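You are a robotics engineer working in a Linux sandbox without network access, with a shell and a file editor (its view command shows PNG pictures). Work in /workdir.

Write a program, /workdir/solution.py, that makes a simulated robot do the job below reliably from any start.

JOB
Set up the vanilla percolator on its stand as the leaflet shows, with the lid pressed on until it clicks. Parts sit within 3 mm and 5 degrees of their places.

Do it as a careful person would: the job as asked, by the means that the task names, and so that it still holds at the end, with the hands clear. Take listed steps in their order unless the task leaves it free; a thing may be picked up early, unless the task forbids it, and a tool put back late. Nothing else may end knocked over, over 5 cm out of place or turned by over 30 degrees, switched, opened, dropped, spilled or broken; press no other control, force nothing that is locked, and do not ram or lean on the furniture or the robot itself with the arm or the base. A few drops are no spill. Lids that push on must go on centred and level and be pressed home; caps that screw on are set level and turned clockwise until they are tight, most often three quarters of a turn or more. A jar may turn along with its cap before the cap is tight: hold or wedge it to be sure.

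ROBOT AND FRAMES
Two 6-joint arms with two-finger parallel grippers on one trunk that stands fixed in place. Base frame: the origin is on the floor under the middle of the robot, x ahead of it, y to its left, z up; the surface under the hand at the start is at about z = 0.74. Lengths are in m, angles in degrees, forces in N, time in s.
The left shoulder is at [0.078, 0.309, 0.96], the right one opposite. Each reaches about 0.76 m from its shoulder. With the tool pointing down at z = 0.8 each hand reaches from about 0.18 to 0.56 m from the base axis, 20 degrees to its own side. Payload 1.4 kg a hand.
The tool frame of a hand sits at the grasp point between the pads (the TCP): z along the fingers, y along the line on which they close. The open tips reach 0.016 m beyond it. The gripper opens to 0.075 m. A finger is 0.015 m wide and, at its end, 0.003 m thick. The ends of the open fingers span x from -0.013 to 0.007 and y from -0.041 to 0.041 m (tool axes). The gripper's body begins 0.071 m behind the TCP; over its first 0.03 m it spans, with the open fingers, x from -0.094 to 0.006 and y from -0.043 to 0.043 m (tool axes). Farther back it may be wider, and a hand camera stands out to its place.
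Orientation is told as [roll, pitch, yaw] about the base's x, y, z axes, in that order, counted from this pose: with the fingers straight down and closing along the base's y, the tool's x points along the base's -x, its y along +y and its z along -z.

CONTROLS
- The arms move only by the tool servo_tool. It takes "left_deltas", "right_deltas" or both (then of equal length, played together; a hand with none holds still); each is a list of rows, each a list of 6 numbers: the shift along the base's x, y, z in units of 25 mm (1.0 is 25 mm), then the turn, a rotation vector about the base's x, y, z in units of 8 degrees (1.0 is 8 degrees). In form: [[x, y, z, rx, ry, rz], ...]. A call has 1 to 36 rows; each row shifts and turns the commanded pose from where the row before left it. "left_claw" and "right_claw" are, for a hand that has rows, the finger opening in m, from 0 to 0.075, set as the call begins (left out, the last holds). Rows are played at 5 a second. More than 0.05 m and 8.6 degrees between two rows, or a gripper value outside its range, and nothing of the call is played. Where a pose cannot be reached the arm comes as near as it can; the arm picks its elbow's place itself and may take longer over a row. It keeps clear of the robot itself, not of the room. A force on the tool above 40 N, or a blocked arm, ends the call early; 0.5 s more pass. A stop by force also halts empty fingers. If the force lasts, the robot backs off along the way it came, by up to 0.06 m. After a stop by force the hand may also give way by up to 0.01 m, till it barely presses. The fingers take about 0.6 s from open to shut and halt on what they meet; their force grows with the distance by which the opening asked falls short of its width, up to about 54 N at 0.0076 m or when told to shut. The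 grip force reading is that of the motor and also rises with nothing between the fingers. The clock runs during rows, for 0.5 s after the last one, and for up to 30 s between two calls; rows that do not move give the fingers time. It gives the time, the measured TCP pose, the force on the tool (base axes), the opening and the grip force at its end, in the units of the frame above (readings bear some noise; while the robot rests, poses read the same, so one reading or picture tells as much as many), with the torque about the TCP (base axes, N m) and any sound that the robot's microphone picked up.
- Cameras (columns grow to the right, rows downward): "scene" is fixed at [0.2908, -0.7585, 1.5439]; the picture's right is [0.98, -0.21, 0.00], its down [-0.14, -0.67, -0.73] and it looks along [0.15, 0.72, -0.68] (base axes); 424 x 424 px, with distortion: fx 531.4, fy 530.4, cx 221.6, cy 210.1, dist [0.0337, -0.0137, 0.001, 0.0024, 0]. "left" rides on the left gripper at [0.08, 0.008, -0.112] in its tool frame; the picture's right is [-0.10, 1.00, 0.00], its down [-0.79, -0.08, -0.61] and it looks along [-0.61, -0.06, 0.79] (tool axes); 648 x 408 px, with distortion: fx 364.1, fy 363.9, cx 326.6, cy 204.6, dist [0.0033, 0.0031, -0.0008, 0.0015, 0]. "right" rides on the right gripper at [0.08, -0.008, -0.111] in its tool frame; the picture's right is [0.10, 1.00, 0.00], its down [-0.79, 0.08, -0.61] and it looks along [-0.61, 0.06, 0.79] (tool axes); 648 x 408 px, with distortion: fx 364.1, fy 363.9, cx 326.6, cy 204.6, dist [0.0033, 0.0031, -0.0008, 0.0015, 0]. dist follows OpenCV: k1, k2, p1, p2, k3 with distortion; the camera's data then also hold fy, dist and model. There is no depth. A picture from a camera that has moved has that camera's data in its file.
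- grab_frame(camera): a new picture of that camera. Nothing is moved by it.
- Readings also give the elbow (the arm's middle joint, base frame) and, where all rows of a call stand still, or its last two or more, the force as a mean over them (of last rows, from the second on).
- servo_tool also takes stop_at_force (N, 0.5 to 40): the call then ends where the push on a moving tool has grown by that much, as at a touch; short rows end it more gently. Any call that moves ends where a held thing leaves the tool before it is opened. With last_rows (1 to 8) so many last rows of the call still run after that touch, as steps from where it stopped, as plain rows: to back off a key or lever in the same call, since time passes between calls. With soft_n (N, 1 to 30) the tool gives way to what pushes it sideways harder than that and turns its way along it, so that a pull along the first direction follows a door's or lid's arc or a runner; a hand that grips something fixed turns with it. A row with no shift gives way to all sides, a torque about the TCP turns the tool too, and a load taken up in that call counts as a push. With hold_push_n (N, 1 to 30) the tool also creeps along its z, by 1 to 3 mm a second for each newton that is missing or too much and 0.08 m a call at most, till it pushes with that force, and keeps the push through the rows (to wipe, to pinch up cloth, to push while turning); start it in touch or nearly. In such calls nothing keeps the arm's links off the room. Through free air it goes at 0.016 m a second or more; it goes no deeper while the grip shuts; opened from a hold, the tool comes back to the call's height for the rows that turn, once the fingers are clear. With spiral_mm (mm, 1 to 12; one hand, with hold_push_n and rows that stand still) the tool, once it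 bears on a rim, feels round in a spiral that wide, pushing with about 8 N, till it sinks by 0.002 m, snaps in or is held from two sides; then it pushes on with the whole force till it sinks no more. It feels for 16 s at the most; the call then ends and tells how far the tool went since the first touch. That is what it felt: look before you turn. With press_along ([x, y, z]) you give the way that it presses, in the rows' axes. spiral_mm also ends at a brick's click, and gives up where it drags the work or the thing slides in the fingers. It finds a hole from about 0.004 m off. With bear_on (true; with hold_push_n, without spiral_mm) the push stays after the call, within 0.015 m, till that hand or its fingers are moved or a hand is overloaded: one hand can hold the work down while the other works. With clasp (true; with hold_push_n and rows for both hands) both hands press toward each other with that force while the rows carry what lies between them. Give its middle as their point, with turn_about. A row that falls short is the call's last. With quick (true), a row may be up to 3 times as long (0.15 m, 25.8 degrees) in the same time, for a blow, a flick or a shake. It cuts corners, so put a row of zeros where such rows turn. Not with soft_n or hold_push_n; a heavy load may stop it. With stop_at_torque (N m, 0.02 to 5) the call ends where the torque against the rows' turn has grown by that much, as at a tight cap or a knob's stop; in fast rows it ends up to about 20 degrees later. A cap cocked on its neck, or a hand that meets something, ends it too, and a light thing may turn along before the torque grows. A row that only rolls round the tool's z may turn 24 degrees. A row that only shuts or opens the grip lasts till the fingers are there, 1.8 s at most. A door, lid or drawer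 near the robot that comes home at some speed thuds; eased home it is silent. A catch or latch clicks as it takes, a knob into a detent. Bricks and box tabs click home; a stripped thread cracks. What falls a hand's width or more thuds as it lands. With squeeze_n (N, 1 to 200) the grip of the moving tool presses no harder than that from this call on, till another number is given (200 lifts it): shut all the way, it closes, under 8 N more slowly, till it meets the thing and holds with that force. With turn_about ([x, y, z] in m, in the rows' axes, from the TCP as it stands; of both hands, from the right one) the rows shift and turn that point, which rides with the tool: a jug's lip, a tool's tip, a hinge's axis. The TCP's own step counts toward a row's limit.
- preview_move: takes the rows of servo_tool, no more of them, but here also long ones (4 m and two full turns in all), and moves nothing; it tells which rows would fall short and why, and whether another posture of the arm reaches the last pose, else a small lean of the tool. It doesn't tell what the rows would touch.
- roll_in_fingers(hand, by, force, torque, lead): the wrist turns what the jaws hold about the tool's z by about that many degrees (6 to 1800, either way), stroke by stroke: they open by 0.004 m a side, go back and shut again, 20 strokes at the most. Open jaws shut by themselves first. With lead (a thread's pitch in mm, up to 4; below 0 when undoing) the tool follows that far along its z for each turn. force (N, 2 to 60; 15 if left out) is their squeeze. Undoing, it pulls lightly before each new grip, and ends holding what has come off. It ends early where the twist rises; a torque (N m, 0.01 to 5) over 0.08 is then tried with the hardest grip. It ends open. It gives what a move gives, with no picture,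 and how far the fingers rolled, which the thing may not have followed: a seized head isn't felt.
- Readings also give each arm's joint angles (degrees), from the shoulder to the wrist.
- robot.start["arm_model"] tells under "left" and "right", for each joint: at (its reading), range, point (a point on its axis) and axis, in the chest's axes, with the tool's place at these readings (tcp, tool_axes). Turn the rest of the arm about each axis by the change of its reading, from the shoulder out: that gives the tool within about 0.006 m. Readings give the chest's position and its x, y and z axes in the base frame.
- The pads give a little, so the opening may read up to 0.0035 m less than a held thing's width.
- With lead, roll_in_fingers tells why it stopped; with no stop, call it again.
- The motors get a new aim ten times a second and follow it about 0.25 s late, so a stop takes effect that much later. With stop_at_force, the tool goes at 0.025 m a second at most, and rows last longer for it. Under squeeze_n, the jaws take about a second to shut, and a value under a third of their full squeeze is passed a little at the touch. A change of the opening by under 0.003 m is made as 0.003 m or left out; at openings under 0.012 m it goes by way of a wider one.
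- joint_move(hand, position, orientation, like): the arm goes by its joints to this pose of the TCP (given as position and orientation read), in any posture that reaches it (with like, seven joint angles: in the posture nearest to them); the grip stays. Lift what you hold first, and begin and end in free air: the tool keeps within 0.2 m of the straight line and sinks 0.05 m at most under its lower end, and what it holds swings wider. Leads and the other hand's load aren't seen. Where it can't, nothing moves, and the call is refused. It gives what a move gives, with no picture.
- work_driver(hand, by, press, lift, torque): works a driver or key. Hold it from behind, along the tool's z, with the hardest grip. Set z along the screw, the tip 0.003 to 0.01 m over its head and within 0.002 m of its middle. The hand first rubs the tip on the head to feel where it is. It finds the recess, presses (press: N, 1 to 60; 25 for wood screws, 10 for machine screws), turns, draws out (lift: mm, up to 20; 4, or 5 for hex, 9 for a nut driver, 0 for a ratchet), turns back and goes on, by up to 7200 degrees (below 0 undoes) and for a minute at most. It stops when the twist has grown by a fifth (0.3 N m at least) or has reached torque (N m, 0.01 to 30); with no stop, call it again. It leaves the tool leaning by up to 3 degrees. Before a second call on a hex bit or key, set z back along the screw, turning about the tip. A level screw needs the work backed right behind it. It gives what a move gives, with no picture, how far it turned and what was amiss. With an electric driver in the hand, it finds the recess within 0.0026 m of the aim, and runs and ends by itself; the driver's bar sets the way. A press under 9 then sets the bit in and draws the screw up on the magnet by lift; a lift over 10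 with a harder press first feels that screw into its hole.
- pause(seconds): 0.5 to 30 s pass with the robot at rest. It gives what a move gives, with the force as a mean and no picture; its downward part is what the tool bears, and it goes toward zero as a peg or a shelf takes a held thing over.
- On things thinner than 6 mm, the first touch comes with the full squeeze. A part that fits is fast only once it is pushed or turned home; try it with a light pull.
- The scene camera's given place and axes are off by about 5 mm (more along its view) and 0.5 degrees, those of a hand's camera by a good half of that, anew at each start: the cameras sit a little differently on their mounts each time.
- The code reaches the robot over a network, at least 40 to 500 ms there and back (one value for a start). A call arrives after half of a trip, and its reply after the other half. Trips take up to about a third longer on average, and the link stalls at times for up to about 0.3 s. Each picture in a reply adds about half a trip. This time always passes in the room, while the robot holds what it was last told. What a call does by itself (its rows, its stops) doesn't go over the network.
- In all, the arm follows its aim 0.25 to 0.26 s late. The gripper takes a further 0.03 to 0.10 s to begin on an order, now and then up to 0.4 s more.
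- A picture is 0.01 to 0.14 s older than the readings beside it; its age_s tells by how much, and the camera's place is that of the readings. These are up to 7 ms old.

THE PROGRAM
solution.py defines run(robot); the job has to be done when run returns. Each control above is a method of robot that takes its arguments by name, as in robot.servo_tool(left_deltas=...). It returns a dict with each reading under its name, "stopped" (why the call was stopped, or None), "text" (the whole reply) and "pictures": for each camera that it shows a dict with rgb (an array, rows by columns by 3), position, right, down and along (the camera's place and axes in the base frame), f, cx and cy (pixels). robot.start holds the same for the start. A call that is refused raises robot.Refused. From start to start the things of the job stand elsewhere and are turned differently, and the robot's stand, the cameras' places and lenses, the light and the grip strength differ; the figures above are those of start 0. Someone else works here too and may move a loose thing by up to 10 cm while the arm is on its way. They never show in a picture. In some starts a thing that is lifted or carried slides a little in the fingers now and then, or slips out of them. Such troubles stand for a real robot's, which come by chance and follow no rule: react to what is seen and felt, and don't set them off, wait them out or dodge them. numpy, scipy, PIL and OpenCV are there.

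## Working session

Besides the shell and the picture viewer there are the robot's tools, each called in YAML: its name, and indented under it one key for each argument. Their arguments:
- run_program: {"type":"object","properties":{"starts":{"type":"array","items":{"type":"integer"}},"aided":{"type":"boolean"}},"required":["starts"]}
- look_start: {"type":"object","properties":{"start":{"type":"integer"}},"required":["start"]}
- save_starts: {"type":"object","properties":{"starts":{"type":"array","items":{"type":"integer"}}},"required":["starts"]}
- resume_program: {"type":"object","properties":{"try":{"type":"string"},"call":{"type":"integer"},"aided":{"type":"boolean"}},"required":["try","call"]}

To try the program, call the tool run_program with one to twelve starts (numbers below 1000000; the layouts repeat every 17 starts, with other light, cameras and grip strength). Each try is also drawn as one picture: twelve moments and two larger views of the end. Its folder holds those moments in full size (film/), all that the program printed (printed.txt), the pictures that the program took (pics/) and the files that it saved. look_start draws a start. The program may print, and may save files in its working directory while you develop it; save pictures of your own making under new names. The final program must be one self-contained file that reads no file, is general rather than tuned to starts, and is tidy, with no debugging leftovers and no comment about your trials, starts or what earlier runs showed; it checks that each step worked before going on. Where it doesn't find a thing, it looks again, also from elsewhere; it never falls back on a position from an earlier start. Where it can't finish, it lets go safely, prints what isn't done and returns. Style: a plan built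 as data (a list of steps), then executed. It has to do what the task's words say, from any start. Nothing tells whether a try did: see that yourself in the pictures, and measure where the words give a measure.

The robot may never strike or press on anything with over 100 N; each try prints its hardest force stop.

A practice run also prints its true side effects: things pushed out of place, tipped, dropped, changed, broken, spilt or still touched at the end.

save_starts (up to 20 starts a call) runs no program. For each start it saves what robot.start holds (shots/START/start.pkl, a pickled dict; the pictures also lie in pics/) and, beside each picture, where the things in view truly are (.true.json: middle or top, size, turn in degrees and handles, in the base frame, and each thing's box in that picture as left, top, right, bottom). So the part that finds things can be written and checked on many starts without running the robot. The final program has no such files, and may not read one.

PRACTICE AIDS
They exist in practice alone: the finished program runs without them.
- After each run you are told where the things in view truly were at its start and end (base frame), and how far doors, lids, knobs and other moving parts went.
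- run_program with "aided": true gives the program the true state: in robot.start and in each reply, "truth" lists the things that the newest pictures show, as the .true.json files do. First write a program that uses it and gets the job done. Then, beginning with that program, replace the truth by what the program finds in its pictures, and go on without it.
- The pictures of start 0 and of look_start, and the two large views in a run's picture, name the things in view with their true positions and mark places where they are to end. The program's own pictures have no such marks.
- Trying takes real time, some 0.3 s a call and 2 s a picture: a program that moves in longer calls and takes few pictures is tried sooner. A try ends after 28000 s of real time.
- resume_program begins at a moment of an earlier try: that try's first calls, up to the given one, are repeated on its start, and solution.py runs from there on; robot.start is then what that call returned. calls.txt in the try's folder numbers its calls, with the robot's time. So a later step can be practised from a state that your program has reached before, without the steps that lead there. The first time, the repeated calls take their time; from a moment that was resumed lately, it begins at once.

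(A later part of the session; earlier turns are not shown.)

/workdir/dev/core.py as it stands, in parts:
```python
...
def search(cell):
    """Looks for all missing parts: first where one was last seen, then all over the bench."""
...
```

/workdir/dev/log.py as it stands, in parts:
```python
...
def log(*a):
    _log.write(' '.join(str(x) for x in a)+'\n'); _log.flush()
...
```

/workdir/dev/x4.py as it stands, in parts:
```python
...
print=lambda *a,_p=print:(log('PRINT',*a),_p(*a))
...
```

run_program:
  starts: [95,123,137,139,140,146,154,156]
  aided: true

```text
start 95: the program ran to its end; ended at 659 s after 320 calls; force stops 0; side effects: none; picture: runs/027_start95/film.png
truly, at the start (base frame, m): receiving beaker middle [0.489, 0.046, 0.776], turned -90.0 degrees; bridge plate middle [0.59, 0.06, 0.76], turned -90.0 degrees; percolator body middle [0.426, 0.258, 0.767], turned 167.0 degrees; stemmed sieve middle [0.423, -0.306, 0.789], turned -140.0 degrees; vanilla basket middle [0.413, -0.397, 0.78], turned 80.0 degrees; spreader disc middle [0.621, -0.273, 0.754], turned 71.0 degrees; percolator lid middle [0.618, -0.419, 0.776], turned 123.0 degrees; percolator stand middle [0.51, -0.14, 0.799], turned -90.0 degrees; cheesecloth middle [0.58, 0.359, 0.768], its own corners [[0.564, 0.34, 0.749], [0.523, 0.251, 0.744], [0.556, 0.423, 0.77], [0.62, 0.507, 0.741]], 21% lying open; percolator board middle [0.53, -0.14, 0.76], turned -90.0 degrees; tape dispenser middle [0.3, -0.7, 0.936], turned 90.0 degrees
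truly, at the end (base frame, m): receiving beaker middle [0.51, -0.139, 0.792], turned -65.0 degrees; bridge plate middle [0.51, -0.14, 0.839], turned -90.0 degrees; percolator body middle [0.51, -0.139, 0.859], turned 6.0 degrees; percolator lid middle [0.51, -0.139, 0.922], turned 152.0 degrees; percolator stand middle [0.51, -0.14, 0.799], turned -90.0 degrees; percolator board middle [0.53, -0.14, 0.76], turned -90.0 degrees; tape dispenser middle [0.3, -0.7, 0.936], turned 90.0 degrees; stapler middle [0.51, -0.71, 0.916], turned 80.0 degrees; stapler arm middle [0.51, -0.709, 0.941], turned to -0.0 degrees (shut 0.0, open 9.0)
truly, parts that move: stapler arm turns from 0 (shut) to 9 (open) degrees: -0 at the start, -0 to -0 on the way, -0 at the end
Trying to stand the beaker in the ring: the beaker slipped out of the fingers.
Trying to put the bridge plate on the pins: the plate slipped out of the fingers.
DONE [] 1439 42

start 123: the program ran to its end; ended at 373 s after 195 calls; force stops 0; side effects: none; picture: runs/027_start123/film.png
truly, at the start (base frame, m): receiving beaker middle [0.397, 0.077, 0.776], turned 32.0 degrees; bridge plate middle [0.59, 0.11, 0.76], turned -90.0 degrees; percolator body middle [0.349, 0.161, 0.767], turned -96.0 degrees; stemmed sieve middle [0.415, -0.184, 0.789], turned 66.0 degrees; vanilla basket middle [0.414, -0.462, 0.762], turned 8.0 degrees; spreader disc middle [0.646, -0.07, 0.754], turned -147.0 degrees; percolator lid middle [0.602, -0.343, 0.776], turned 39.0 degrees; cheesecloth middle [0.58, 0.409, 0.768], its own corners [[0.564, 0.39, 0.749], [0.523, 0.301, 0.744], [0.556, 0.473, 0.77], [0.62, 0.557, 0.741]], 21% lying open; percolator stand middle [0.51, -0.09, 0.799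], turned -90.0 degrees; percolator board middle [0.53, -0.09, 0.76], turned -90.0 degrees; tape dispenser middle [0.3, -0.65, 0.936], turned 90.0 degrees; stapler middle [0.51, -0.66, 0.916], turned 80.0 degrees
truly, at the end (base frame, m): receiving beaker middle [0.51, -0.091, 0.792], turned 1.0 degrees; bridge plate middle [0.51, -0.09, 0.839], turned -90.0 degrees; percolator body middle [0.486, 0.45, 0.767], turned 26.0 degrees; stemmed sieve middle [0.415, -0.184, 0.789], turned 66.0 degrees; vanilla basket middle [0.414, -0.462, 0.762], turned 8.0 degrees; spreader disc middle [0.646, -0.07, 0.754], turned -147.0 degrees; percolator lid middle [0.602, -0.343, 0.776], turned 39.0 degrees; tape dispenser middle [0.3, -0.65, 0.936], turned 90.0 degrees; cheesecloth middle [0.581, 0.41, 0.767], its own corners [[0.564, 0.39, 0.749], [0.522, 0.302, 0.744], [0.558, 0.476, 0.768], [0.621, 0.558, 0.741]], 21% lying open; percolator stand middle [0.51, -0.09, 0.799], turned -90.0 degrees; stapler middle [0.51, -0.66, 0.916], turned 80.0 degrees; percolator board middle [0.53, -0.09, 0.76], turned -90.0 degrees; stapler arm middle [0.51, -0.659, 0.941], turned to -0.0 degrees (shut 0.0, open 9.0)
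truly, parts that move: stapler arm turns from 0 (shut) to 9 (open) degrees: -0 at the start, -0 to -0 on the way, -0 at the end
Trying to hang the body in the plate: the body slipped out of the fingers.
Giving up: cannot find the body.
LEFT ['hang the body in the plate'] 772 42

start 137: the program ran to its end; ended at 633 s after 331 calls; force stops 0; side effects: none; picture: runs/027_start137/film.png
truly, at the start (base frame, m): receiving beaker middle [0.434, 0.072, 0.776], turned -51.0 degrees; bridge plate middle [0.59, 0.11, 0.76], turned -90.0 degrees; percolator body middle [0.414, 0.275, 0.767], turned -14.0 degrees; stemmed sieve middle [0.534, -0.263, 0.789], turned 32.0 degrees; vanilla basket middle [0.493, -0.375, 0.78], turned 95.0 degrees; spreader disc middle [0.607, -0.066, 0.754], turned -31.0 degrees; percolator lid middle [0.647, -0.414, 0.774], turned 72.0 degrees; tape dispenser middle [0.3, -0.65, 0.936], turned 90.0 degrees; stapler middle [0.51, -0.66, 0.916], turned 80.0 degrees; stapler arm middle [0.51, -0.659, 0.941], turned to -0.0 degrees (shut 0.0, open 9.0); cheesecloth middle [0.58, 0.409, 0.768], its own corners [[0.564, 0.39, 0.749], [0.523, 0.301, 0.744], [0.556, 0.473, 0.77], [0.62, 0.557, 0.741]], 21% lying open
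truly, at the end (base frame, m): receiving beaker middle [0.51, -0.09, 0.792], turned -95.0 degrees; bridge plate middle [0.51, -0.09, 0.839], turned -90.0 degrees; percolator body middle [0.509, -0.089, 0.859], turned 173.0 degrees; percolator lid middle [0.509, -0.089, 0.922], turned 117.0 degrees; tape dispenser middle [0.3, -0.65, 0.936], turned 90.0 degrees; cheesecloth middle [0.58, 0.409, 0.768], its own corners [[0.564, 0.39, 0.749], [0.523, 0.301, 0.744], [0.556, 0.473, 0.77], [0.62, 0.557, 0.741]], 21% lying open; percolator stand middle [0.51, -0.09, 0.799], turned -90.0 degrees; stapler middle [0.51, -0.66, 0.916], turned 80.0 degrees; stapler arm middle [0.51, -0.659, 0.941], turned to -0.0 degrees (shut 0.0, open 9.0); percolator board middle [0.53, -0.09, 0.76], turned -90.0 degrees
truly, parts that move: stapler arm turns from 0 (shut) to 9 (open) degrees: -0 at the start, -0 to -0 on the way, -0 at the end
DONE [] 1419 42

start 139: the program ran to its end; ended at 492 s after 283 calls; force stops 0; side effects: none; picture: runs/027_start139/film.png
truly, at the start (base frame, m): receiving beaker middle [0.375, 0.049, 0.773], turned -174.0 degrees; bridge plate middle [0.59, 0.06, 0.76], turned -90.0 degrees; percolator body middle [0.501, 0.261, 0.767], turned -162.0 degrees; stemmed sieve middle [0.413, -0.282, 0.789], turned 104.0 degrees; vanilla basket middle [0.542, -0.385, 0.78], turned -118.0 degrees; spreader disc middle [0.592, -0.262, 0.76], turned -108.0 degrees; percolator lid middle [0.647, -0.424, 0.776], turned 34.0 degrees; tape dispenser middle [0.3, -0.7, 0.936], turned 90.0 degrees; cheesecloth middle [0.581, 0.359, 0.767], its own corners [[0.564, 0.341, 0.749], [0.528, 0.252, 0.741], [0.557, 0.423, 0.77], [0.62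, 0.507, 0.741]], 21% lying open
truly, at the end (base frame, m): receiving beaker middle [0.51, -0.14, 0.792], turned 132.0 degrees; bridge plate middle [0.51, -0.14, 0.839], turned -90.0 degrees; percolator body middle [0.51, -0.139, 0.859], turned -6.0 degrees; percolator lid middle [0.51, -0.139, 0.922], turned 73.0 degrees; cheesecloth middle [0.581, 0.359, 0.766], its own corners [[0.564, 0.341, 0.749], [0.526, 0.253, 0.741], [0.557, 0.423, 0.769], [0.62, 0.507, 0.741]], 22% lying open; percolator stand middle [0.51, -0.14, 0.799], turned -90.0 degrees; percolator board middle [0.53, -0.14, 0.76], turned -90.0 degrees; tape dispenser middle [0.3, -0.7, 0.936], turned 90.0 degrees; stapler middle [0.51, -0.71, 0.916], turned 80.0 degrees; stapler arm middle [0.51, -0.709, 0.941], turned to -0.0 degrees (shut 0.0, open 9.0)
truly, parts that move: stapler arm turns from 0 (shut) to 9 (open) degrees: -0 at the start, -0 to -0 on the way, -0 at the end
DONE [] 1213 37

start 140: the program ran to its end; ended at 467 s after 218 calls; force stops 0; side effects: none; picture: runs/027_start140/film.png
truly, at the start (base frame, m): receiving beaker middle [0.397, 0.077, 0.776], turned 32.0 degrees; bridge plate middle [0.59, 0.11, 0.76], turned -90.0 degrees; percolator body middle [0.349, 0.161, 0.767], turned -96.0 degrees; stemmed sieve middle [0.415, -0.184, 0.789], turned 66.0 degrees; vanilla basket middle [0.414, -0.462, 0.762], turned 8.0 degrees; spreader disc middle [0.646, -0.07, 0.754], turned -147.0 degrees; percolator lid middle [0.602, -0.343, 0.776], turned 39.0 degrees; percolator stand middle [0.51, -0.09, 0.799], turned -90.0 degrees; cheesecloth middle [0.58, 0.409, 0.768], its own corners [[0.564, 0.39, 0.749], [0.523, 0.301, 0.744],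 [0.556, 0.473, 0.77], [0.62, 0.557, 0.741]], 21% lying open; percolator board middle [0.53, -0.09, 0.76], turned -90.0 degrees; tape dispenser middle [0.3, -0.65, 0.936], turned 90.0 degrees; stapler middle [0.51, -0.66, 0.916], turned 80.0 degrees
truly, at the end (base frame, m): receiving beaker middle [0.51, -0.09, 0.792], turned 1.0 degrees; bridge plate middle [0.51, -0.091, 0.839], turned -90.0 degrees; percolator body middle [0.359, 0.156, 0.77], turned -5.0 degrees; stemmed sieve middle [0.415, -0.184, 0.789], turned 66.0 degrees; vanilla basket middle [0.414, -0.462, 0.762], turned 8.0 degrees; spreader disc middle [0.646, -0.07, 0.754], turned -147.0 degrees; percolator lid middle [0.602, -0.343, 0.776], turned 39.0 degrees; tape dispenser middle [0.3, -0.65, 0.936], turned 90.0 degrees; cheesecloth middle [0.58, 0.409, 0.768], its own corners [[0.564, 0.39, 0.749], [0.523, 0.301, 0.744], [0.556, 0.473, 0.77], [0.62, 0.557, 0.741]], 21% lying open; percolator stand middle [0.51, -0.09, 0.799], turned -90.0 degrees; stapler middle [0.51, -0.66, 0.916], turned 80.0 degrees; stapler arm middle [0.51, -0.659, 0.941], turned to -0.0 degrees (shut 0.0, open 9.0); percolator board middle [0.53, -0.09, 0.76], turned -90.0 degrees
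truly, parts that move: stapler arm turns from 0 (shut) to 9 (open) degrees: -0 at the start, -0 to -0 on the way, -0 at the end
Trying to put the bridge plate on the pins: the plate slipped out of the fingers.
Trying to hang the body in the plate: the body slipped out of the fingers.
Giving up: cannot find the body.
LEFT ['hang the body in the plate'] 924 45

start 146: the program ran to its end; ended at 789 s after 381 calls; force stops 0; side effects: none; picture: runs/027_start146/film.png
truly, at the start (base frame, m): receiving beaker middle [0.489, 0.046, 0.776], turned -90.0 degrees; bridge plate middle [0.59, 0.06, 0.76], turned -90.0 degrees; percolator body middle [0.426, 0.258, 0.767], turned 167.0 degrees; stemmed sieve middle [0.423, -0.306, 0.789], turned -140.0 degrees; vanilla basket middle [0.413, -0.397, 0.78], turned 80.0 degrees; spreader disc middle [0.621, -0.273, 0.754], turned 71.0 degrees; percolator lid middle [0.618, -0.419, 0.776], turned 123.0 degrees; percolator stand middle [0.51, -0.14, 0.799], turned -90.0 degrees; cheesecloth middle [0.58, 0.359, 0.768], its own corners [[0.564, 0.34, 0.749], [0.523, 0.251, 0.744], [0.556, 0.423, 0.77], [0.62, 0.507, 0.741]], 21% lying open; percolator board middle [0.53, -0.14, 0.76], turned -90.0 degrees; tape dispenser middle [0.3, -0.7, 0.936], turned 90.0 degrees
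truly, at the end (base frame, m): receiving beaker middle [0.51, -0.14, 0.792], turned -136.0 degrees; bridge plate middle [0.51, -0.14, 0.839], turned -90.0 degrees; percolator body middle [0.511, -0.139, 0.859], turned -7.0 degrees; percolator lid middle [0.511, -0.139, 0.922], turned 152.0 degrees; cheesecloth middle [0.58, 0.359, 0.768], its own corners [[0.564, 0.34, 0.749], [0.523, 0.251, 0.744], [0.556, 0.423, 0.77], [0.62, 0.507, 0.741]], 21% lying open; percolator stand middle [0.51, -0.14, 0.799], turned -90.0 degrees; percolator board middle [0.53, -0.14, 0.76], turned -90.0 degrees; tape dispenser middle [0.3, -0.7, 0.936], turned 90.0 degrees; stapler middle [0.51, -0.71, 0.916], turned 80.0 degrees; stapler arm middle [0.51, -0.709, 0.941], turned to -0.0 degrees (shut 0.0, open 9.0)
truly, parts that move: stapler arm turns from 0 (shut) to 9 (open) degrees: -0 at the start, -0 to -0 on the way, -0 at the end
Trying to put the bridge plate on the pins: the plate slipped out of the fingers.
Trying to hang the body in the plate: the body slipped out of the fingers.
Trying to lower the sieve into the body: the sieve slipped out of the fingers.
Trying to slide the basket over the stem: the basket slipped out of the fingers.
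Trying to slide the basket over the stem: the basket slipped out of the fingers.
DONE [] 1646 49

start 154: the program ran to its end; ended at 550 s after 310 calls; force stops 0; side effects: none; picture: runs/027_start154/film.png
truly, at the start (base frame, m): receiving beaker middle [0.434, 0.072, 0.776], turned -51.0 degrees; bridge plate middle [0.59, 0.11, 0.76], turned -90.0 degrees; percolator body middle [0.414, 0.275, 0.767], turned -14.0 degrees; stemmed sieve middle [0.534, -0.263, 0.789], turned 32.0 degrees; vanilla basket middle [0.493, -0.375, 0.78], turned 95.0 degrees; spreader disc middle [0.607, -0.066, 0.754], turned -31.0 degrees; percolator lid middle [0.647, -0.414, 0.774], turned 72.0 degrees; percolator stand middle [0.51, -0.09, 0.799], turned -90.0 degrees; cheesecloth middle [0.58, 0.409, 0.768], its own corners [[0.564, 0.39, 0.749], [0.523, 0.301, 0.744], [0.556, 0.473, 0.77], [0.62, 0.557, 0.741]], 21% lying open; tape dispenser middle [0.3, -0.65, 0.936], turned 90.0 degrees; percolator board middle [0.53, -0.09, 0.76], turned -90.0 degrees; stapler middle [0.51, -0.66, 0.916], turned 80.0 degrees; stapler arm middle [0.51, -0.659, 0.941], turned to -0.0 degrees (shut 0.0, open 9.0)
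truly, at the end (base frame, m): receiving beaker middle [0.51, -0.091, 0.792], turned -87.0 degrees; bridge plate middle [0.51, -0.09, 0.839], turned -90.0 degrees; percolator body middle [0.511, -0.089, 0.859], turned -157.0 degrees; percolator lid middle [0.511, -0.089, 0.922], turned 116.0 degrees; tape dispenser middle [0.3, -0.65, 0.936], turned 90.0 degrees; cheesecloth middle [0.58, 0.409, 0.768], its own corners [[0.564, 0.39, 0.749], [0.523, 0.301, 0.744], [0.556, 0.473, 0.77], [0.62, 0.557, 0.741]], 21% lying open; percolator stand middle [0.51, -0.09, 0.799], turned -90.0 degrees; stapler middle [0.51, -0.66, 0.916], turned 80.0 degrees; stapler arm middle [0.51, -0.659, 0.941], turned to -0.0 degrees (shut 0.0, open 9.0); percolator board middle [0.53, -0.09, 0.76], turned -90.0 degrees
truly, parts that move: stapler arm turns from 0 (shut) to 9 (open) degrees: -0 at the start, -0 to -0 on the way, -0 at the end
DONE [] 1247 45

start 156: the program ran to its end; ended at 549 s after 320 calls; force stops 0; side effects: none; picture: runs/027_start156/film.png
truly, at the start (base frame, m): receiving beaker middle [0.375, 0.049, 0.773], turned -174.0 degrees; bridge plate middle [0.59, 0.06, 0.76], turned -90.0 degrees; percolator body middle [0.501, 0.261, 0.767], turned -162.0 degrees; stemmed sieve middle [0.413, -0.282, 0.789], turned 104.0 degrees; vanilla basket middle [0.542, -0.385, 0.78], turned -118.0 degrees; spreader disc middle [0.592, -0.262, 0.76], turned -108.0 degrees; percolator lid middle [0.647, -0.424, 0.776], turned 34.0 degrees; tape dispenser middle [0.3, -0.7, 0.936], turned 90.0 degrees; cheesecloth middle [0.581, 0.359, 0.767], its own corners [[0.564, 0.341, 0.749], [0.528, 0.252, 0.741], [0.557, 0.423, 0.77], [0.62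, 0.507, 0.741]], 21% lying open; stapler arm middle [0.51, -0.709, 0.941], turned to -0.0 degrees (shut 0.0, open 9.0)
truly, at the end (base frame, m): receiving beaker middle [0.51, -0.14, 0.792], turned 134.0 degrees; bridge plate middle [0.51, -0.14, 0.839], turned -90.0 degrees; percolator body middle [0.51, -0.14, 0.859], turned -3.0 degrees; percolator lid middle [0.51, -0.14, 0.922], turned 71.0 degrees; cheesecloth middle [0.581, 0.359, 0.767], its own corners [[0.564, 0.341, 0.749], [0.527, 0.252, 0.741], [0.557, 0.424, 0.769], [0.62, 0.507, 0.741]], 21% lying open; percolator stand middle [0.51, -0.14, 0.799], turned -90.0 degrees; percolator board middle [0.53, -0.14, 0.76], turned -90.0 degrees; tape dispenser middle [0.3, -0.7, 0.936], turned 90.0 degrees; stapler middle [0.51, -0.71, 0.916], turned 80.0 degrees; stapler arm middle [0.51, -0.709, 0.941], turned to -0.0 degrees (shut 0.0, open 9.0)
truly, parts that move: stapler arm turns from 0 (shut) to 9 (open) degrees: -0 at the start, -0 to -0 on the way, -0 at the end
Trying to slide the basket over the stem: the basket slipped out of the fingers.
DONE [] 1355 42
```

```bash
cd /workdir; cat src/h_search.py; cat src/f2_find.py
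```

```text
# ---------------------------------------------------------------- keeping track of the parts

SEARCH_ORDER = ("plate", "basket", "disc", "lid", "sieve", "body", "beaker")
# Where the left hand looks to see its half of the bench (x, y, distance in mm; elevation in degrees).
LOOKOUTS = [(0, 0, 360, 48), (-140, 110, 290, 70), (-140, 320, 290, 70), (-30, 230, 310, 55),
            (60, 330, 310, 48), (90, 70, 300, 45)]
CLEAR, DIM = 0.53, 0.36


def look_at(cell, side, point, distance, elevation, **options):
    """A view of a point from well above the things on the bench, or None."""
    cell.park(other(side))
    with cell.warily():
        tool = cell.vantage(side, point, distance, elevation, **options)
        if tool is None or cell.route(side, tool) is None:
            return None
        cell.travel(side, tool, OPEN)
    view = cell.look(side)
    return view if view.placed else None


def sides_near(cell, point):
    return sorted(SIDES, key=lambda side: length(point - cell.shoulder(side)))


def bearing(view, point):
    return unit(point - origin(view.pose))


def track(name, pose, doubt, views, wider=None, guesses=(), enough=0.55):
    """The fit of a part that ought to be near a pose. If that is poor, guesses and a wider search may beat it."""
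    cameras = [view.pose for view in views]

    def judge(twists, reach):
        return weigh(name, nudged(pose, twists), views, reach)

    def rival(room, start, handicap):
        fit = align(SHAPES[name], pose, room, views, [4, 2.5, 2.5, 1.5, 1, 1], (start, cameras))
        in_sight = min(1, (fit.shown.sum() + 10) / (first.shown.sum() + 10))
        return fit.quality * in_sight + 0.4 * (colour_match(name, fit.pose, views) - colour) - handicap, fit

    first = align(SHAPES[name], pose, doubt, views, [4, 4, 2.5, 2.5, 1.5, 1, 1])
    colour = colour_match(name, first.pose, views)
    fits = [(first.quality, first)] + [rival(4 * doubt, guess, 0.05) for guess in guesses]
    for room, needed in [(9 * doubt, enough)] + ([] if wider is None else [(wider, enough - 0.1)]):
        if max(fit.quality for _, fit in fits) < needed:
            twists = likely_twists(room, judge, (20, 12, 9, 6, 3), 600, 3)
            fits += [rival(room, nudged(pose, twist), 0.1) for twist in twists]
    return max(fits, key=lambda found: found[0])[1]


def convincing(fit):
    return fit.quality > CLEAR and fit.matched.sum() > 70 and (fit.cover > 0.3).sum() > 1


def recall(cell, name, views):
    """The fit of a lost part that is in its seat or where it was last seen after all, or None."""
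    for pose in (cell.last_seen[name], seat_of(cell, name)) if name in cell.last_seen else ():
        near = facing(name, pose, views)[:3]
        fit = near and track(name, pose, about_middle(name, 2, 3), near)
        if fit and convincing(fit) and colour_match(name, fit.pose, near) > 0.5:
            return fit
    return None


def least_turned(pose):
    """A part looks the same after half a turn. Of the two poses, this is the one nearer to how it will sit."""
    return pose @ spin(math.pi * (pose[0, 0] < 0))


def identify(cell, views):
    """Enters the missing parts that the views show clearly, and returns points where others may be."""
    hints = []
    for name in [name for name in SEARCH_ORDER if name in cell.missing()]:
        for view in views:
            for shape, pose in [(RIG, WORLD)] + cell.things()[1:]:
                view.explain(shape, pose)
        fit = recall(cell, name, views) or spot(name, views, cell.things())
        if fit and convincing(fit):
            cell.places[name] = least_turned(fit.pose)
        elif fit and fit.quality > DIM:
            hints.append(middle_of(name, fit.pose))
    for view in views:
        view.cached.clear()
    return hints


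def look_round(cell, point, views, count):
    """Adds views of a point, from other directions than the views so far."""
    for side in [sides_near(cell, point)[0]] * count + sides_near(cell, point)[1:]:
        apart = [bearing(view, point) for view in views if len(facing("disc", frame(point), [view]))]
        view = look_at(cell, side, point, 0.28, 58 * DEG, apart=apart[-3:]) if count else None
        if view:
            views.append(view)
            count -= 1


def survey(cell, varied):
    """Views of the whole bench."""
    views = []
    for side, sense in (("right", -1), ("left", 1)):
        for x, y, distance, elevation in LOOKOUTS:
            point = np.array([x, sense * y, 15]) * MM
            apart = [bearing(view, point) for view in views[-1:]] if varied else []
            view = look_at(cell, side, point, distance * MM, elevation * DEG, apart=apart)
            views += [view] if view else []
    return views


def search(cell):
    """Looks for all missing parts: first where one was last seen, then all over the bench."""
    for attempt in range(4):
        if not cell.missing():
            return
        name, views = cell.missing()[0], []
        if attempt == 0 and name in cell.last_seen:
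            point = middle_of(name, cell.last_seen[name])
            point[2] = origin(seat_of(cell, name))[2] if length(point[:2]) < 0.05 else 0.02
            look_round(cell, point, views, 2)
        else:
            views = survey(cell, varied=attempt == 2)
        for hint in identify(cell, views):
            if cell.missing():
                look_round(cell, hint, views, 2)
                identify(cell, views[-2:] + facing("disc", frame(hint), views[:-2])[:2])
    if cell.missing():
        raise Impasse(f"cannot find the {' and the '.join(cell.missing())}")


def refit(name, pose, views, shift=2.0, angle=3.0):
    widths = [8, 6, 4, 4, 2.5, 1.5, 1, 1] if shift > 2.5 else [4, 2.5, 2.5, 1.5, 1, 1]
    return align(SHAPES[name], pose, about_middle(name, shift, angle), views, widths)


def review(cell, view):
    """Raises Trouble if the view shows that a loose part is no longer where it was."""
    for name in [name for name in cell.places if name not in cell.seated]:
        if facing(name, cell.places[name], [view]):
            fit = refit(name, cell.places[name], [view])
            if fit.cover[0] > 0.55 and fit.shown[0] > 40 and fit.quality < 0.3:
                cell.lose(name)
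    if cell.missing():
        raise Trouble(f"the {cell.missing()[0]} has been moved")


def sight_rest(cell, name, views):
    """Measures a part that rests and returns its shift. It counts as lost if the views do not show it there."""
    fit = track(name, cell.places[name], about_middle(name, 1.5, 2), views)
    if fit.shown.sum() > 40 and fit.quality < 0.36:
        cell.lose(name)
        raise Trouble(f"the {name} is not where it was")
    shift = length(middle_of(name, fit.pose) - middle_of(name, cell.places[name]))
    cell.places[name] = fit.pose
    return shift


def sight_load(cell, side, views):
    """Measures how a part sits in the fingers. Tells whether the views showed it."""
    hold, tool = cell.holds[side], cell.tool(side)
    carry = np.kron(np.eye(2), hold.grip[:3, :3].T)
    carry[:3, 3:] = -hold.grip[:3, :3].T @ skew(origin(hold.grip))
    slides = shifted(tool @ hold.grip, np.outer([4, 8, 12], -UP) * MM)
    fit = track(hold.name, tool @ hold.grip, carry @ spread([2, 1, 2], [1.5, 4, 1.5]) @ carry.T, views,
                carry @ spread([7, 1.5, 7], [3, 25, 3]) @ carry.T, slides)
    if fit.quality < 0.38 or fit.matched.sum() < 25:
        return False
    hold.grip = inverse(tool) @ fit.pose
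    return True


def check_ends(cell):
    """Looks along the axis of a lying basket to tell its filled end from its bottom."""
    pose, views = cell.places["basket"], []
    middle = middle_of("basket", pose)
    for side in sides_near(cell, middle):
        along = axis_of(pose) * np.sign(dot(axis_of(pose), middle - cell.shoulder(side)))
        for sense in (1, -1):
            view = look_at(cell, side, middle, 0.25, 42 * DEG, heading=math.atan2(*(sense * along)[1::-1]), pull=6)
            if view:
                review(cell, view)
                views.append(view)
                pose = refit("basket", pose, views).pose
                ways = pose, end_over_end("basket", pose)
                matches = [colour_match("basket", way, views) for way in ways]
                cell.places["basket"] = ways[np.argmax(matches)]
                if abs(matches[0] - matches[1]) > 0.2:
                    return
# ---------------------------------------------------------------- finding the parts

# The ways in which a part can rest: the tilt of its axis, and how readily that is believed.
RESTING_TILTS = {"beaker": {0: 1, 18: 1, 90: 0.9, 180: 0.8}, "plate": {0: 1}, "body": {0: 1, 86: 1, 180: 0.8},
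                 "sieve": {0: 1, 18: 1, 102: 0.9}, "basket": {0: 1, 15: 1, 90: 1, 180: 1},
                 "disc": {0: 1, 18: 1, 138: 0.7, 180: 0.8}, "lid": {0: 1, 14: 1, 90: 0.8, 180: 0.8}}
WORK_AREA = np.array([(-290, -450), (178, 470)]) * MM
GRID = 8 * MM


def warmth(rgb):
    red, green, blue = np.moveaxis(rgb, -1, 0)
    return np.clip(((green - blue) / (green + blue + 10) - 0.09) / 0.09, 0, 1) * (red > 0.95 * green)


def coolness(rgb):
    return 1 - warmth(rgb)


def darkness(rgb):
    return np.clip((125 - rgb.max(-1)) / 30, 0, 1)


def whiteness(rgb):
    return np.clip((rgb.min(-1) - 120) / 40, 0, 1)


def steeliness(rgb):
    return coolness(rgb) * np.clip((rgb.max(-1) - 40) / 30, 0, 1)


# The colours of rings (radius, height) that lie just under the parts' surfaces.
PAINT = {"basket": [(warmth, [(21.8, 18), (21.8, 44), (11, 0.25), (14, 0.25), (17, 0.25)]),
                    (coolness, [(11, 63.4), (14, 63.5), (16, 63.55)])],
         "disc": [(warmth, [(17, 3), (11.8, 7), (9.5, 11.9), (15, 0.2)])],
         "lid": [(darkness, [(29.2, 12), (29.2, 32), (20, 43.2), (5, 57.1), (14, 40.2)])],
         "plate": [(whiteness, [(21, 9.8)])],
         "body": [(steeliness, [(25.8, 45), (25.8, 65), (25.8, 85), (23.4, 80), (12, 32.8)])],
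         "sieve": [(steeliness, [(15, 3.7), (15, 0.4)])],
         "beaker": [(steeliness, [(24.3, 50), (12, 2)])]}


def middle_of(name, pose):
    return point_at(pose, SHAPES[name].middle)


def tilt_of(pose):
    return angle_between(axis_of(pose), UP)


def ground_level(places):
    """The height of the table, the board, the stand's foot or the rails under places (x, y)."""
    outside = (abs(places[..., :2] - [20 * MM, 0]) - [140 * MM, 320 * MM]).max(-1)
    on_stand = (abs(places[..., :2]) < [50 * MM, 75 * MM]).all(-1)
    on_rails = (abs(places[..., :2] - [80 * MM, 200 * MM]) < 25 * MM).all(-1)
    return TABLE_LEVEL * np.clip(0.5 + outside / (30 * MM), 0, 1) + 16 * MM * on_stand + 7 * MM * on_rails


def resting_poses(name, tilt, places, headings):
    """Per heading, the poses of a part that rests at this tilt with its middle over the places."""
    shape, poses = SHAPES[name], []
    for heading in headings:
        rotation = turn(UP * heading) @ turn([0, tilt * DEG, 0])
        height = -((shape.cloud - shape.middle) @ rotation.T)[:, 2].min()
        poses.append(frame(np.c_[places, ground_level(places) + height] - rotation @ shape.middle, rotation))
    return np.array(poses)


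def weigh(name, poses, views, reach):
    """How well the part at each of the poses agrees with the edges in the views."""
    shape, total, count = SHAPES[name], np.zeros(len(poses)), np.full(len(poses), 0.7)
    sketches = np.array([shape.sketch(index) for index in range(-15, 16)]) if shape.turned else None
    for view in views:
        seen = inverse(view.pose) @ poses
        middles = point_at(seen, shape.middle)
        inside = (middles[:, 2] > 0.06) & (abs(view.project(middles) - view.size / 2) < view.size / 2 + 10).all(1)
        count += inside
        for batch in np.array_split(np.flatnonzero(inside), 1 + inside.sum() // 4000) if inside.any() else ():
            if shape.turned:
                eye = origin(inverse(seen[batch])) - shape.middle
                sketch = sketches[np.rint(np.arcsin(unit(eye)[:, 2]) / shape.SKETCH_STEP).astype(int) + 15]
                total[batch] += view.evidence(seen[batch] @ spin(np.arctan2(eye[:, 1], eye[:, 0])),
                                              sketch[:, 0], sketch[:, 1], reach)
            else:
                total[batch] += view.evidence(seen[batch], *shape.sketch(15), reach)
    return 3 * total / count ** 0.8


def colour_match(name, pose, views):
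    """The share of a part's visible surface that has the right colour."""
    matches = [[0.6]]
    for test, rings in PAINT[name]:
        points = np.vstack([circled(UP * height * MM, radius * MM)[0] for radius, height in rings])
        for view in views:
            shown = points[~SHAPES[name].hides(points, point_at(inverse(pose), origin(view.pose)))]
            shown = shown[view.in_sight(SHAPES[name], pose, view.pose, shown)]
            columns, rows = view.project(apply(inverse(view.pose) @ pose, shown)).round().astype(int).T
            matches.append(test(view.rgb[rows, columns].astype(float)))
    return np.concatenate(matches).mean()


def end_over_end(name, pose):
    return pose @ hinge(SHAPES[name].middle, [math.pi, 0, 0])


def about_middle(name, shift, angle):
    """Covariance of a part's pose when its middle may shift (mm) and it may turn about that (degrees)."""
    shape, carry = SHAPES[name], np.eye(6)
    carry[:3, 3:] = skew(shape.middle)
    angle = np.broadcast_to(angle, 3) * [1, 1, 0 if shape.turned else 1]
    return carry @ spread(shift, angle) @ carry.T


def polish(name, poses, views, rounds, random):
    """Lets each of the poses climb to better agreement with the views."""
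    shape, first = SHAPES[name], poses
    for reach, shift, angle in rounds:
        twists = random.normal(size=(len(poses), 60, 6)) * np.repeat([shift * MM, angle * DEG], 3)
        twists[:, 0] = 0
        trials = poses[:, None] @ shifted(hinge(shape.middle, twists[..., 3:]), twists[..., :3])
        merits = weigh(name, trials.reshape(-1, 4, 4), views, reach).reshape(trials.shape[:2])
        merits -= 0.15 * ((tilt_of(trials) - tilt_of(first)[:, None]) / (7 * DEG)) ** 2
        merits -= 0.15 * ((middle_of(name, trials) - middle_of(name, first)[:, None])[..., 2] / (7 * MM)) ** 2
        poses = trials[np.arange(len(poses)), merits.argmax(1)]
    return poses[np.argsort(-merits.max(1))]


def distinct(name, poses, count):
    chosen, middles = [], middle_of(name, poses)
    for index in range(len(poses)):
        alike = (length(middles[chosen] - middles[index]) < 14 * MM) \
            & (angle_between(axis_of(poses[chosen]), axis_of(poses[index])) < 25 * DEG)
        if not alike.any():
            chosen.append(index)
            if len(chosen) == count:
                break
    return poses[chosen]


def busy_places(name, views, taken):
    """Places where the views show edges that may belong to the part."""
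    places = np.mgrid[slice(*WORK_AREA[:, 0], GRID), slice(*WORK_AREA[:, 1], GRID)].reshape(2, -1).T
    points = np.c_[places, np.full(len(places), 22 * MM if SHAPES[name].radius > 30 * MM else 5 * MM)]
    busy, seen = np.zeros(len(places)), np.zeros(len(places))
    for view in views:
        local = apply(inverse(view.pose), points)
        pixels = view.project(local)
        inside = np.flatnonzero((local[:, 2] > 0.06) & ((pixels > 0) & (pixels < view.size - 1)).all(1))
        columns, rows = pixels[inside].astype(int).T
        free = view.open_area()[rows, columns] > 0
        colour = cv2.blur(PAINT[name][0][0](view.rgb[::2, ::2].astype(np.float32)), (15, 15))
        busy[inside] += free * (view.variety() * colour)[rows // 2, columns // 2]
        seen[inside] += free
    merit = busy / (seen + 0.3)
    for shape, pose in taken:
        merit[shape.distance(apply(inverse(pose), points), 10 * MM) < 6 * MM] = 0
    order = np.argsort(-merit)[:1400]
    return places[order[merit[order] > 0.1 * merit.max()]]


def facing(name, pose, views):
    """The views that show a part at this pose, best first."""
    shape, ranks = SHAPES[name], []
    for index, view in enumerate(views):
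        middle = point_at(inverse(view.pose), middle_of(name, pose))
        if middle[2] > 0.05 and (abs(view.project(middle) - view.size / 2) < view.size / 2 + 25).all():
            share = view.shows(apply(inverse(view.pose) @ pose, shape.cloud[::5])).mean()
            ranks += [(length(middle) / share, index)] if share > 0.2 else []
    return [views[index] for _, index in sorted(ranks)]


def rests(name, pose, taken):
    """Whether a part at this pose touches what is around it, and reaches into nothing."""
    cloud = apply(pose, SHAPES[name].cloud)
    gap = min(shape.distance(apply(inverse(place), cloud), 10 * MM).min() for shape, place in [(GROUND, WORLD), *taken])
    return -5 * MM < gap < (6 if SHAPES[name].turned else 11) * MM and middle_of(name, pose)[0] < WORK_AREA[1, 0]


def spot(name, views, taken):
    """The best fit of a part that rests anywhere in the views, or None."""
    places = busy_places(name, views, taken)
    shape, random, best = SHAPES[name], np.random.default_rng(0), (0, None)
    for tilt, belief in RESTING_TILTS[name].items() if len(places) else ():
        count = 12 if not shape.turned else 1 if tilt in (0, 180) else 6 if tilt < 30 else 10 if tilt > 120 else 20
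        headings = np.arange(count) * (2 if shape.turned else 1) * math.pi / count
        poses = resting_poses(name, tilt, places, headings).reshape(-1, 4, 4)
        poses = distinct(name, poses[np.argsort(-weigh(name, poses, views, 9))[:2000]], 24 if count > 10 else 12)
        poses = distinct(name, polish(name, poses, views, [(9, 3, 6), (6, 2, 4)], random), 8)
        poses = distinct(name, polish(name, poses, views, [(6, 1.5, 3), (3, 1, 2), (3, 0.7, 1.5)], random), 3)
        if name == "basket":
            poses = [max(pose, end_over_end(name, pose), key=lambda way: colour_match(name, way, views))
                     for pose in poses]
        for pose in poses:
            near = facing(name, pose, views)[:4]
            if near and colour_match(name, pose, near) > 0.5:
                fit = align(shape, pose, about_middle(name, 3, 6), near, [2.5, 2.5, 1.5, 1, 1])
                merit = belief * (fit.quality - 0.3) * fit.matched.sum() ** 0.5
                if merit > best[0] and rests(name, fit.pose, taken):
                    best = merit, fit
    return best[1]
```

```bash
cd /workdir; for r in 123 140; do echo "#### $r"; awk '/===== hang the body/{f=1} f' runs/027_start$r/log.txt | grep -v " travel n" | cut -c1-200 | sed -e "s/{'.*//" | head -60; done
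```

```text
#### 123
===== hang the body in the plate
move body right a82 cost 2.5
-- take
  #95 sight_rest body q0.55 m[115]/[201] [-117.5 244.8  17.5] tilt 86.6 moved [-0.3 -0.7 0.7] 0.1deg ERR [-0.6 -0.3 1.2] truetilt 86
#97 t172 r settle n3 [-168.2 238.1  70.2] lag [ 0.3 -0.6 -4.5] F [1.7, 2.7, 0.2] w75.0 
  #98 sight_rest body q0.50 m[102]/[196] [-116.6 244.8  18.6] tilt 87.0 moved [ 0.9 -0.0 1.1] 0.5deg ERR [ 0.2 -0.3 1.9] truetilt 86
#99 t175 r take n7 [-165.6 244.7  46.0] lag [-0.4 -1.3 1.2] F [1.9, 3.3, -1.4] w75.0 
#100 t176 r settle n3 [-165.1 245.4  40.4] lag [-0.3 -1.3 1.2] F [-0.1, 0.3, 1.0] w75.0 
  #101 sight_rest body q0.50 m[99]/[189] [-116.5 244.6  18.3] tilt 87.3 moved [0.8 0.2 0.1] 0.5deg ERR [ 0.4 -0.3 1.4] truetilt 86
#102 t178 r take n3 [-163.4 249.0  27.2] lag [-0.1 -1.0 1.2] F [-2.8, -6.3, -0.5] w75.0 
#103 t180 r grip n4 [-162.0 249.4  27.0] lag [ 1.3 -0.6 1.0] F [0.0, -0.4, 0.9] w51.6 
#104 t182 r take n10 body [-119.4 238.1  41.5] tilt 86.3 lag [ -2.6 -7.3 -12.4] F [-3.4, -5.0, -0.2] w51.6 
  #105 sight_load body q0.52 m[95]/[173] [-118.6 238.1  41.4] tilt 86.4 moved [ 0.8 -0.0 -0.1] 0.6deg ERR [ 2.3 -0.2 2.2] truetilt 86
TROUBLE the body slipped out of the fingers
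PRINT Trying to hang the body in the plate: the body slipped out of the fingers.
  #112 recall body q0.16 m[27 41]/[219 203] [-143.0 198.0 101.8] tilt 85.7 moved [-0.7 -0.6 -0.4] 1.0deg ERR [-163.0 -335.8  86.2] truetilt 86
identify 2 missing ['body'] hints ['[ 30. 402. 21.]'] 
  #116 recall body q0.20 m[41 22]/[201 106] [-143.0 198.4 100.3] tilt 85.1 moved [-0.7 -0.2 -1.9] 1.3deg ERR [-163.1 -336.1  85.1] truetilt 86
identify 3 missing ['body'] hints [] 
  #142 recall body q0.13 m[35 11  5]/[247  74  72] [-142.2 197.3 104.0] tilt 87.1 moved [ 0.1 -1.3 1.7] 1.3deg ERR [-162.3 -336.1  87.3] truetilt 86
  #142 recall body q0.22 m[45 63 14]/[199 213 127] [-0.6 -2.5 65.9] tilt 3.2 moved [-0.7 -2.3 -0.2] 2.9deg ERR [ 21.7 -540.7  91.4] truetilt 86
identify 12 missing ['body'] hints [] 
  #168 recall body q0.21 m[29 11]/[110  74] [-150.8 192.2 110.6] tilt 110.4 moved [-8.5 -6.4 8.3] 24.6deg 
  #168 recall body q0.36 m[ 58 109  42]/[192 236 137] [-20.9  7.6 41.2] tilt 33.0 moved [-21.0  7.8 -24.9] 33.3deg 
identify 12 missing ['body'] hints [] 
  #194 recall body q0.12 m[32  8  6]/[247  71  66] [-142.8 198.0 102.6] tilt 85.7 moved [-0.5 -0.6 0.3] 1.2deg ERR [-162.8 -335.6  86.9] truetilt 86
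  #194 recall body q0.24 m[49 65 17]/[199 213 131] [-0.1 -1.2 65.5] tilt 3.2 moved [-0.3 -0.9 -0.6] 2.9deg ERR [ 21.8 -539.8  91.0] truetilt 86
identify 12 missing ['body'] hints [] 
PRINT Giving up: cannot find the body.
PRINT LEFT ['hang the body in the plate'] 772 42
#### 140
===== hang the body in the plate
move body right a82 cost 2.5
-- take
  #114 sight_rest body q0.56 m[115]/[198] [-117.6 245.3  16.8] tilt 86.2 moved [-0.4 -0.2 -0.2] 0.7deg ERR [-0.8 -0.1 0.8] truetilt 86
#116 t232 r settle n3 [-169.0 237.9  70.5] lag [-0.1 -3.2 0.8] F [-1.6, -3.0, -0.4] w75.1 
  #117 sight_rest body q0.49 m[102]/[197] [-117.3 244.6  17.9] tilt 87.1 moved [ 0.3 -0.7 1.1] 1.0deg ERR [-0.5 -0.4 1.1] truetilt 86
#118 t235 r take n7 [-166.1 245.6  39.5] lag [-0.9 -3.5 -0.4] F [-1.0, -2.6, -0.2] w75.1 
  #119 sight_rest body q0.50 m[100]/[190] [-117.1 244.5  17.7] tilt 86.9 moved [ 0.3 -0.2 0.1] 0.2deg ERR [-0.2 -0.5 1.1] truetilt 86
#120 t237 r take n3 [-164.7 249.1  28.8] lag [-1.1 -3.5 1.8] F [-1.1, -1.1, 0.6] w75.1 
#121 t238 r settle n3 [-163.4 250.3  28.2] lag [-0.4 -2.1 3.0] F [-0.6, -1.6, 0.2] w75.1 
#122 t241 r grip n4 [-162.4 251.1  28.0] lag [ 0.6 -1.2 2.8] F [-0.5, -2.1, 0.4] w51.3 
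#123 t243 r take n10 body [-120.1 240.4  39.5] tilt 86.1 lag [ -3.6 -7.5 -13.6] F [-1.2, -0.2, -3.1] w51.3 
  #124 sight_load body q0.38 m[68]/[169] [-121.0 244.5  30.2] tilt 85.9 moved [-0.9 4.1 -9.2] 1.5deg ERR [-1.2 -0.6 -6.6] truetilt 86
TROUBLE the body slipped out of the fingers
PRINT Trying to hang the body in the plate: the body slipped out of the fingers.
  #131 recall body q0.08 m[20 14]/[215 200] [-153.0 189.6 108.8] tilt 84.9 moved [-0.0 0.4 -1.6] 1.1deg ERR [-46.0 -49.9 90.8] truetilt 53
identify 2 missing ['body'] hints [] 
  #157 recall body q0.08 m[11 15  2]/[197  73  67] [-153.2 187.5 111.0] tilt 85.3 moved [-0.3 -1.7 0.6] 0.9deg ERR [-46.1 -51.5 92.6] truetilt 53
  #157 recall body q0.40 m[ 26 130  65]/[121 238 180] [-37.7 -4.8 64.2] tilt 38.1 moved [-38.1 -4.3 -1.9] 38.4deg ERR [ 140.8 -249.7  77.3] truetilt 53
identify 12 missing ['body'] hints ['[-171. 266.  37.]'] 
  #161 recall body q0.12 m[36 11 14]/[195 200  82] [-152.9 188.1 112.6] tilt 87.5 moved [ 0.1 -1.1 2.1] 1.6deg ERR [-46.0 -51.6 92.5] truetilt 53
  #161 recall body q0.48 m[42]/[79] [-1.1 -0.5 82.3] tilt 7.1 moved [-1.5 -0.0 16.2] 7.2deg ERR [ 147.8 -251.7 104.6] truetilt 53
identify 3 missing ['body'] hints ['[ 38. 413. 19.]'] 
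  #187 recall body q0.06 m[12  2]/[115  96] [-152.9 188.1 110.5] tilt 86.4 moved [ 0.1 -1.1 0.0] 1.0deg ERR [-45.8 -50.7 91.3] truetilt 53
  #187 recall body q0.20 m[27 53 45]/[193 215 217] [-4.2 3.1 66.0] tilt 3.2 moved [-4.6 3.6 -0.1] 3.5deg ERR [ 148.9 -244.3  88.6] truetilt 53
identify 12 missing ['body'] hints [] 
  #213 recall body q0.09 m[10 16]/[197  73] [-153.0 187.2 110.8] tilt 85.5 moved [-0.0 -2.0 0.4] 0.5deg ERR [-46.0 -52.2 92.3] truetilt 53
  #213 recall body q0.23 m[22 46 64]/[146 202 213] [-1.4 -1.0 65.6] tilt 1.9 moved [-1.8 -0.5 -0.5] 1.7deg ERR [ 148.5 -246.0  88.1] truetilt 53
identify 12 missing ['body'] hints ['[-172. 266.  36.]'] 
  #217 recall body q0.12 m[33 12 16]/[193 203  87] [-152.0 190.5 112.4] tilt 87.6 moved [1.0 1.3 2.0] 2.2deg ERR [-45.2 -50.1 92.3] truetilt 53
  #217 recall body q0.28 m[21]/[66] [ 0.4 -0.2 65.9] tilt 2.1 moved [-0.0 0.4 -0.2] 2.0deg ERR [ 150.0 -247.1  88.4] truetilt 53
identify 3 missing ['body'] hints [] 
PRINT Giving up: cannot find the body.
PRINT LEFT ['hang the body in the plate'] 924 45
```

```bash
cd /workdir; cat > dev/t40.py <<'E'
"""slides: sight_load shifts over 3.5 mm"""
import glob,re,sys,numpy as np
for f in sorted(sum((glob.glob(f'/workdir/runs/{p}*/log.txt') for p in sys.argv[1:]),[])):
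    o=[]; k=0
    for l in open(f):
        if ' grip n4' in l: k=0
        m=re.search(r'sight_load (\w+) q([\d.]+).* moved \[(.*?)\] ([\d.]+)deg ERR \[(.*?)\]',l)
        if m:
            k+=1; mv=np.array(m[3].split(),float); e=np.array(m[5].split(),float)
            if np.linalg.norm(mv-e)>3.5 and (k>1 or np.linalg.norm(mv-e)>5): o.append('%s#%d%s/%s'%(m[1][:3],k,(mv-e).round().astype(int),m[4]))
        m=re.search(r'TROUBLE the (\w+) slipped',l)
        if m: o.append('OUT-'+m[1])
    if o: print(f.split('/')[-2],' '.join(o))
E
python3 dev/t40.py 022 025 026 027
```

```text
022_start87 OUT-sieve
022_start88 bod#2[ 0 -3  2]/1.2
022_start95 pla#2[ 0 -5  0]/1.2 pla#3[ 0 -4  1]/1.6 OUT-body bod#1[-1  2  6]/6.8 bod#2[ 2 -1 -3]/7.5 OUT-body bod#2[-2 -2  3]/0.0
022_start96 bea#2[ 1 -4  0]/2.2
022_start99 pla#2[-2 -1 -5]/1.7 bod#1[8 7 0]/7.5 OUT-sieve bas#2[-3 -1 -1]/0.3
025_start105 bea#2[ 1 -1 -4]/2.4 bod#1[-2  2 -7]/2.2 bod#2[-2 -5  1]/2.4 OUT-basket
025_start106 bod#2[0 3 1]/1.1
025_start112 bod#2[-1 -4  0]/2.1
025_start114 dis#2[14  0  5]/9.6
025_start116 pla#2[-1 -4  0]/0.5 bod#1[ 8  7 -1]/8.5
025_start117 pla#2[ 2  1 -6]/0.8
025_start118 OUT-beaker
026_start120 bea#1[  1  -1 -16]/3.5 OUT-beaker bod#2[-8  6 -4]/4.8
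026_start123 OUT-body OUT-body bod#2[ -1 -10  -1]/5.4
026_start129 bod#2[-1 -4  2]/0.7
026_start130 bea#4[-2 -4 -2]/0.9 sie#2[-3  0 -2]/2.1
026_start133 pla#1[ 2 -6  0]/0.2 bod#1[10  6  0]/7.4
026_start192 lid#4[ 0  3 -2]/0.5
027_start123 OUT-body
027_start137 bod#1[ 0 -1 -5]/1.5
027_start139 pla#1[ 0 -2 -5]/0.9 pla#2[ 0 -1 -6]/2.2 bas#2[ 3  1 -3]/1.7
027_start140 OUT-plate pla#1[ 6 -7 -1]/0.2 bod#1[ 0  5 -3]/1.5 OUT-body
027_start146 OUT-plate pla#1[ 6 10 -1]/1.4 pla#2[ 4 12  0]/0.3 OUT-body bod#1[ 3 -6 -2]/1.2 OUT-sieve OUT-basket OUT-basket
027_start156 OUT-basket
027_start95 OUT-beaker OUT-plate bod#2[-2 -3  1]/0.4
```

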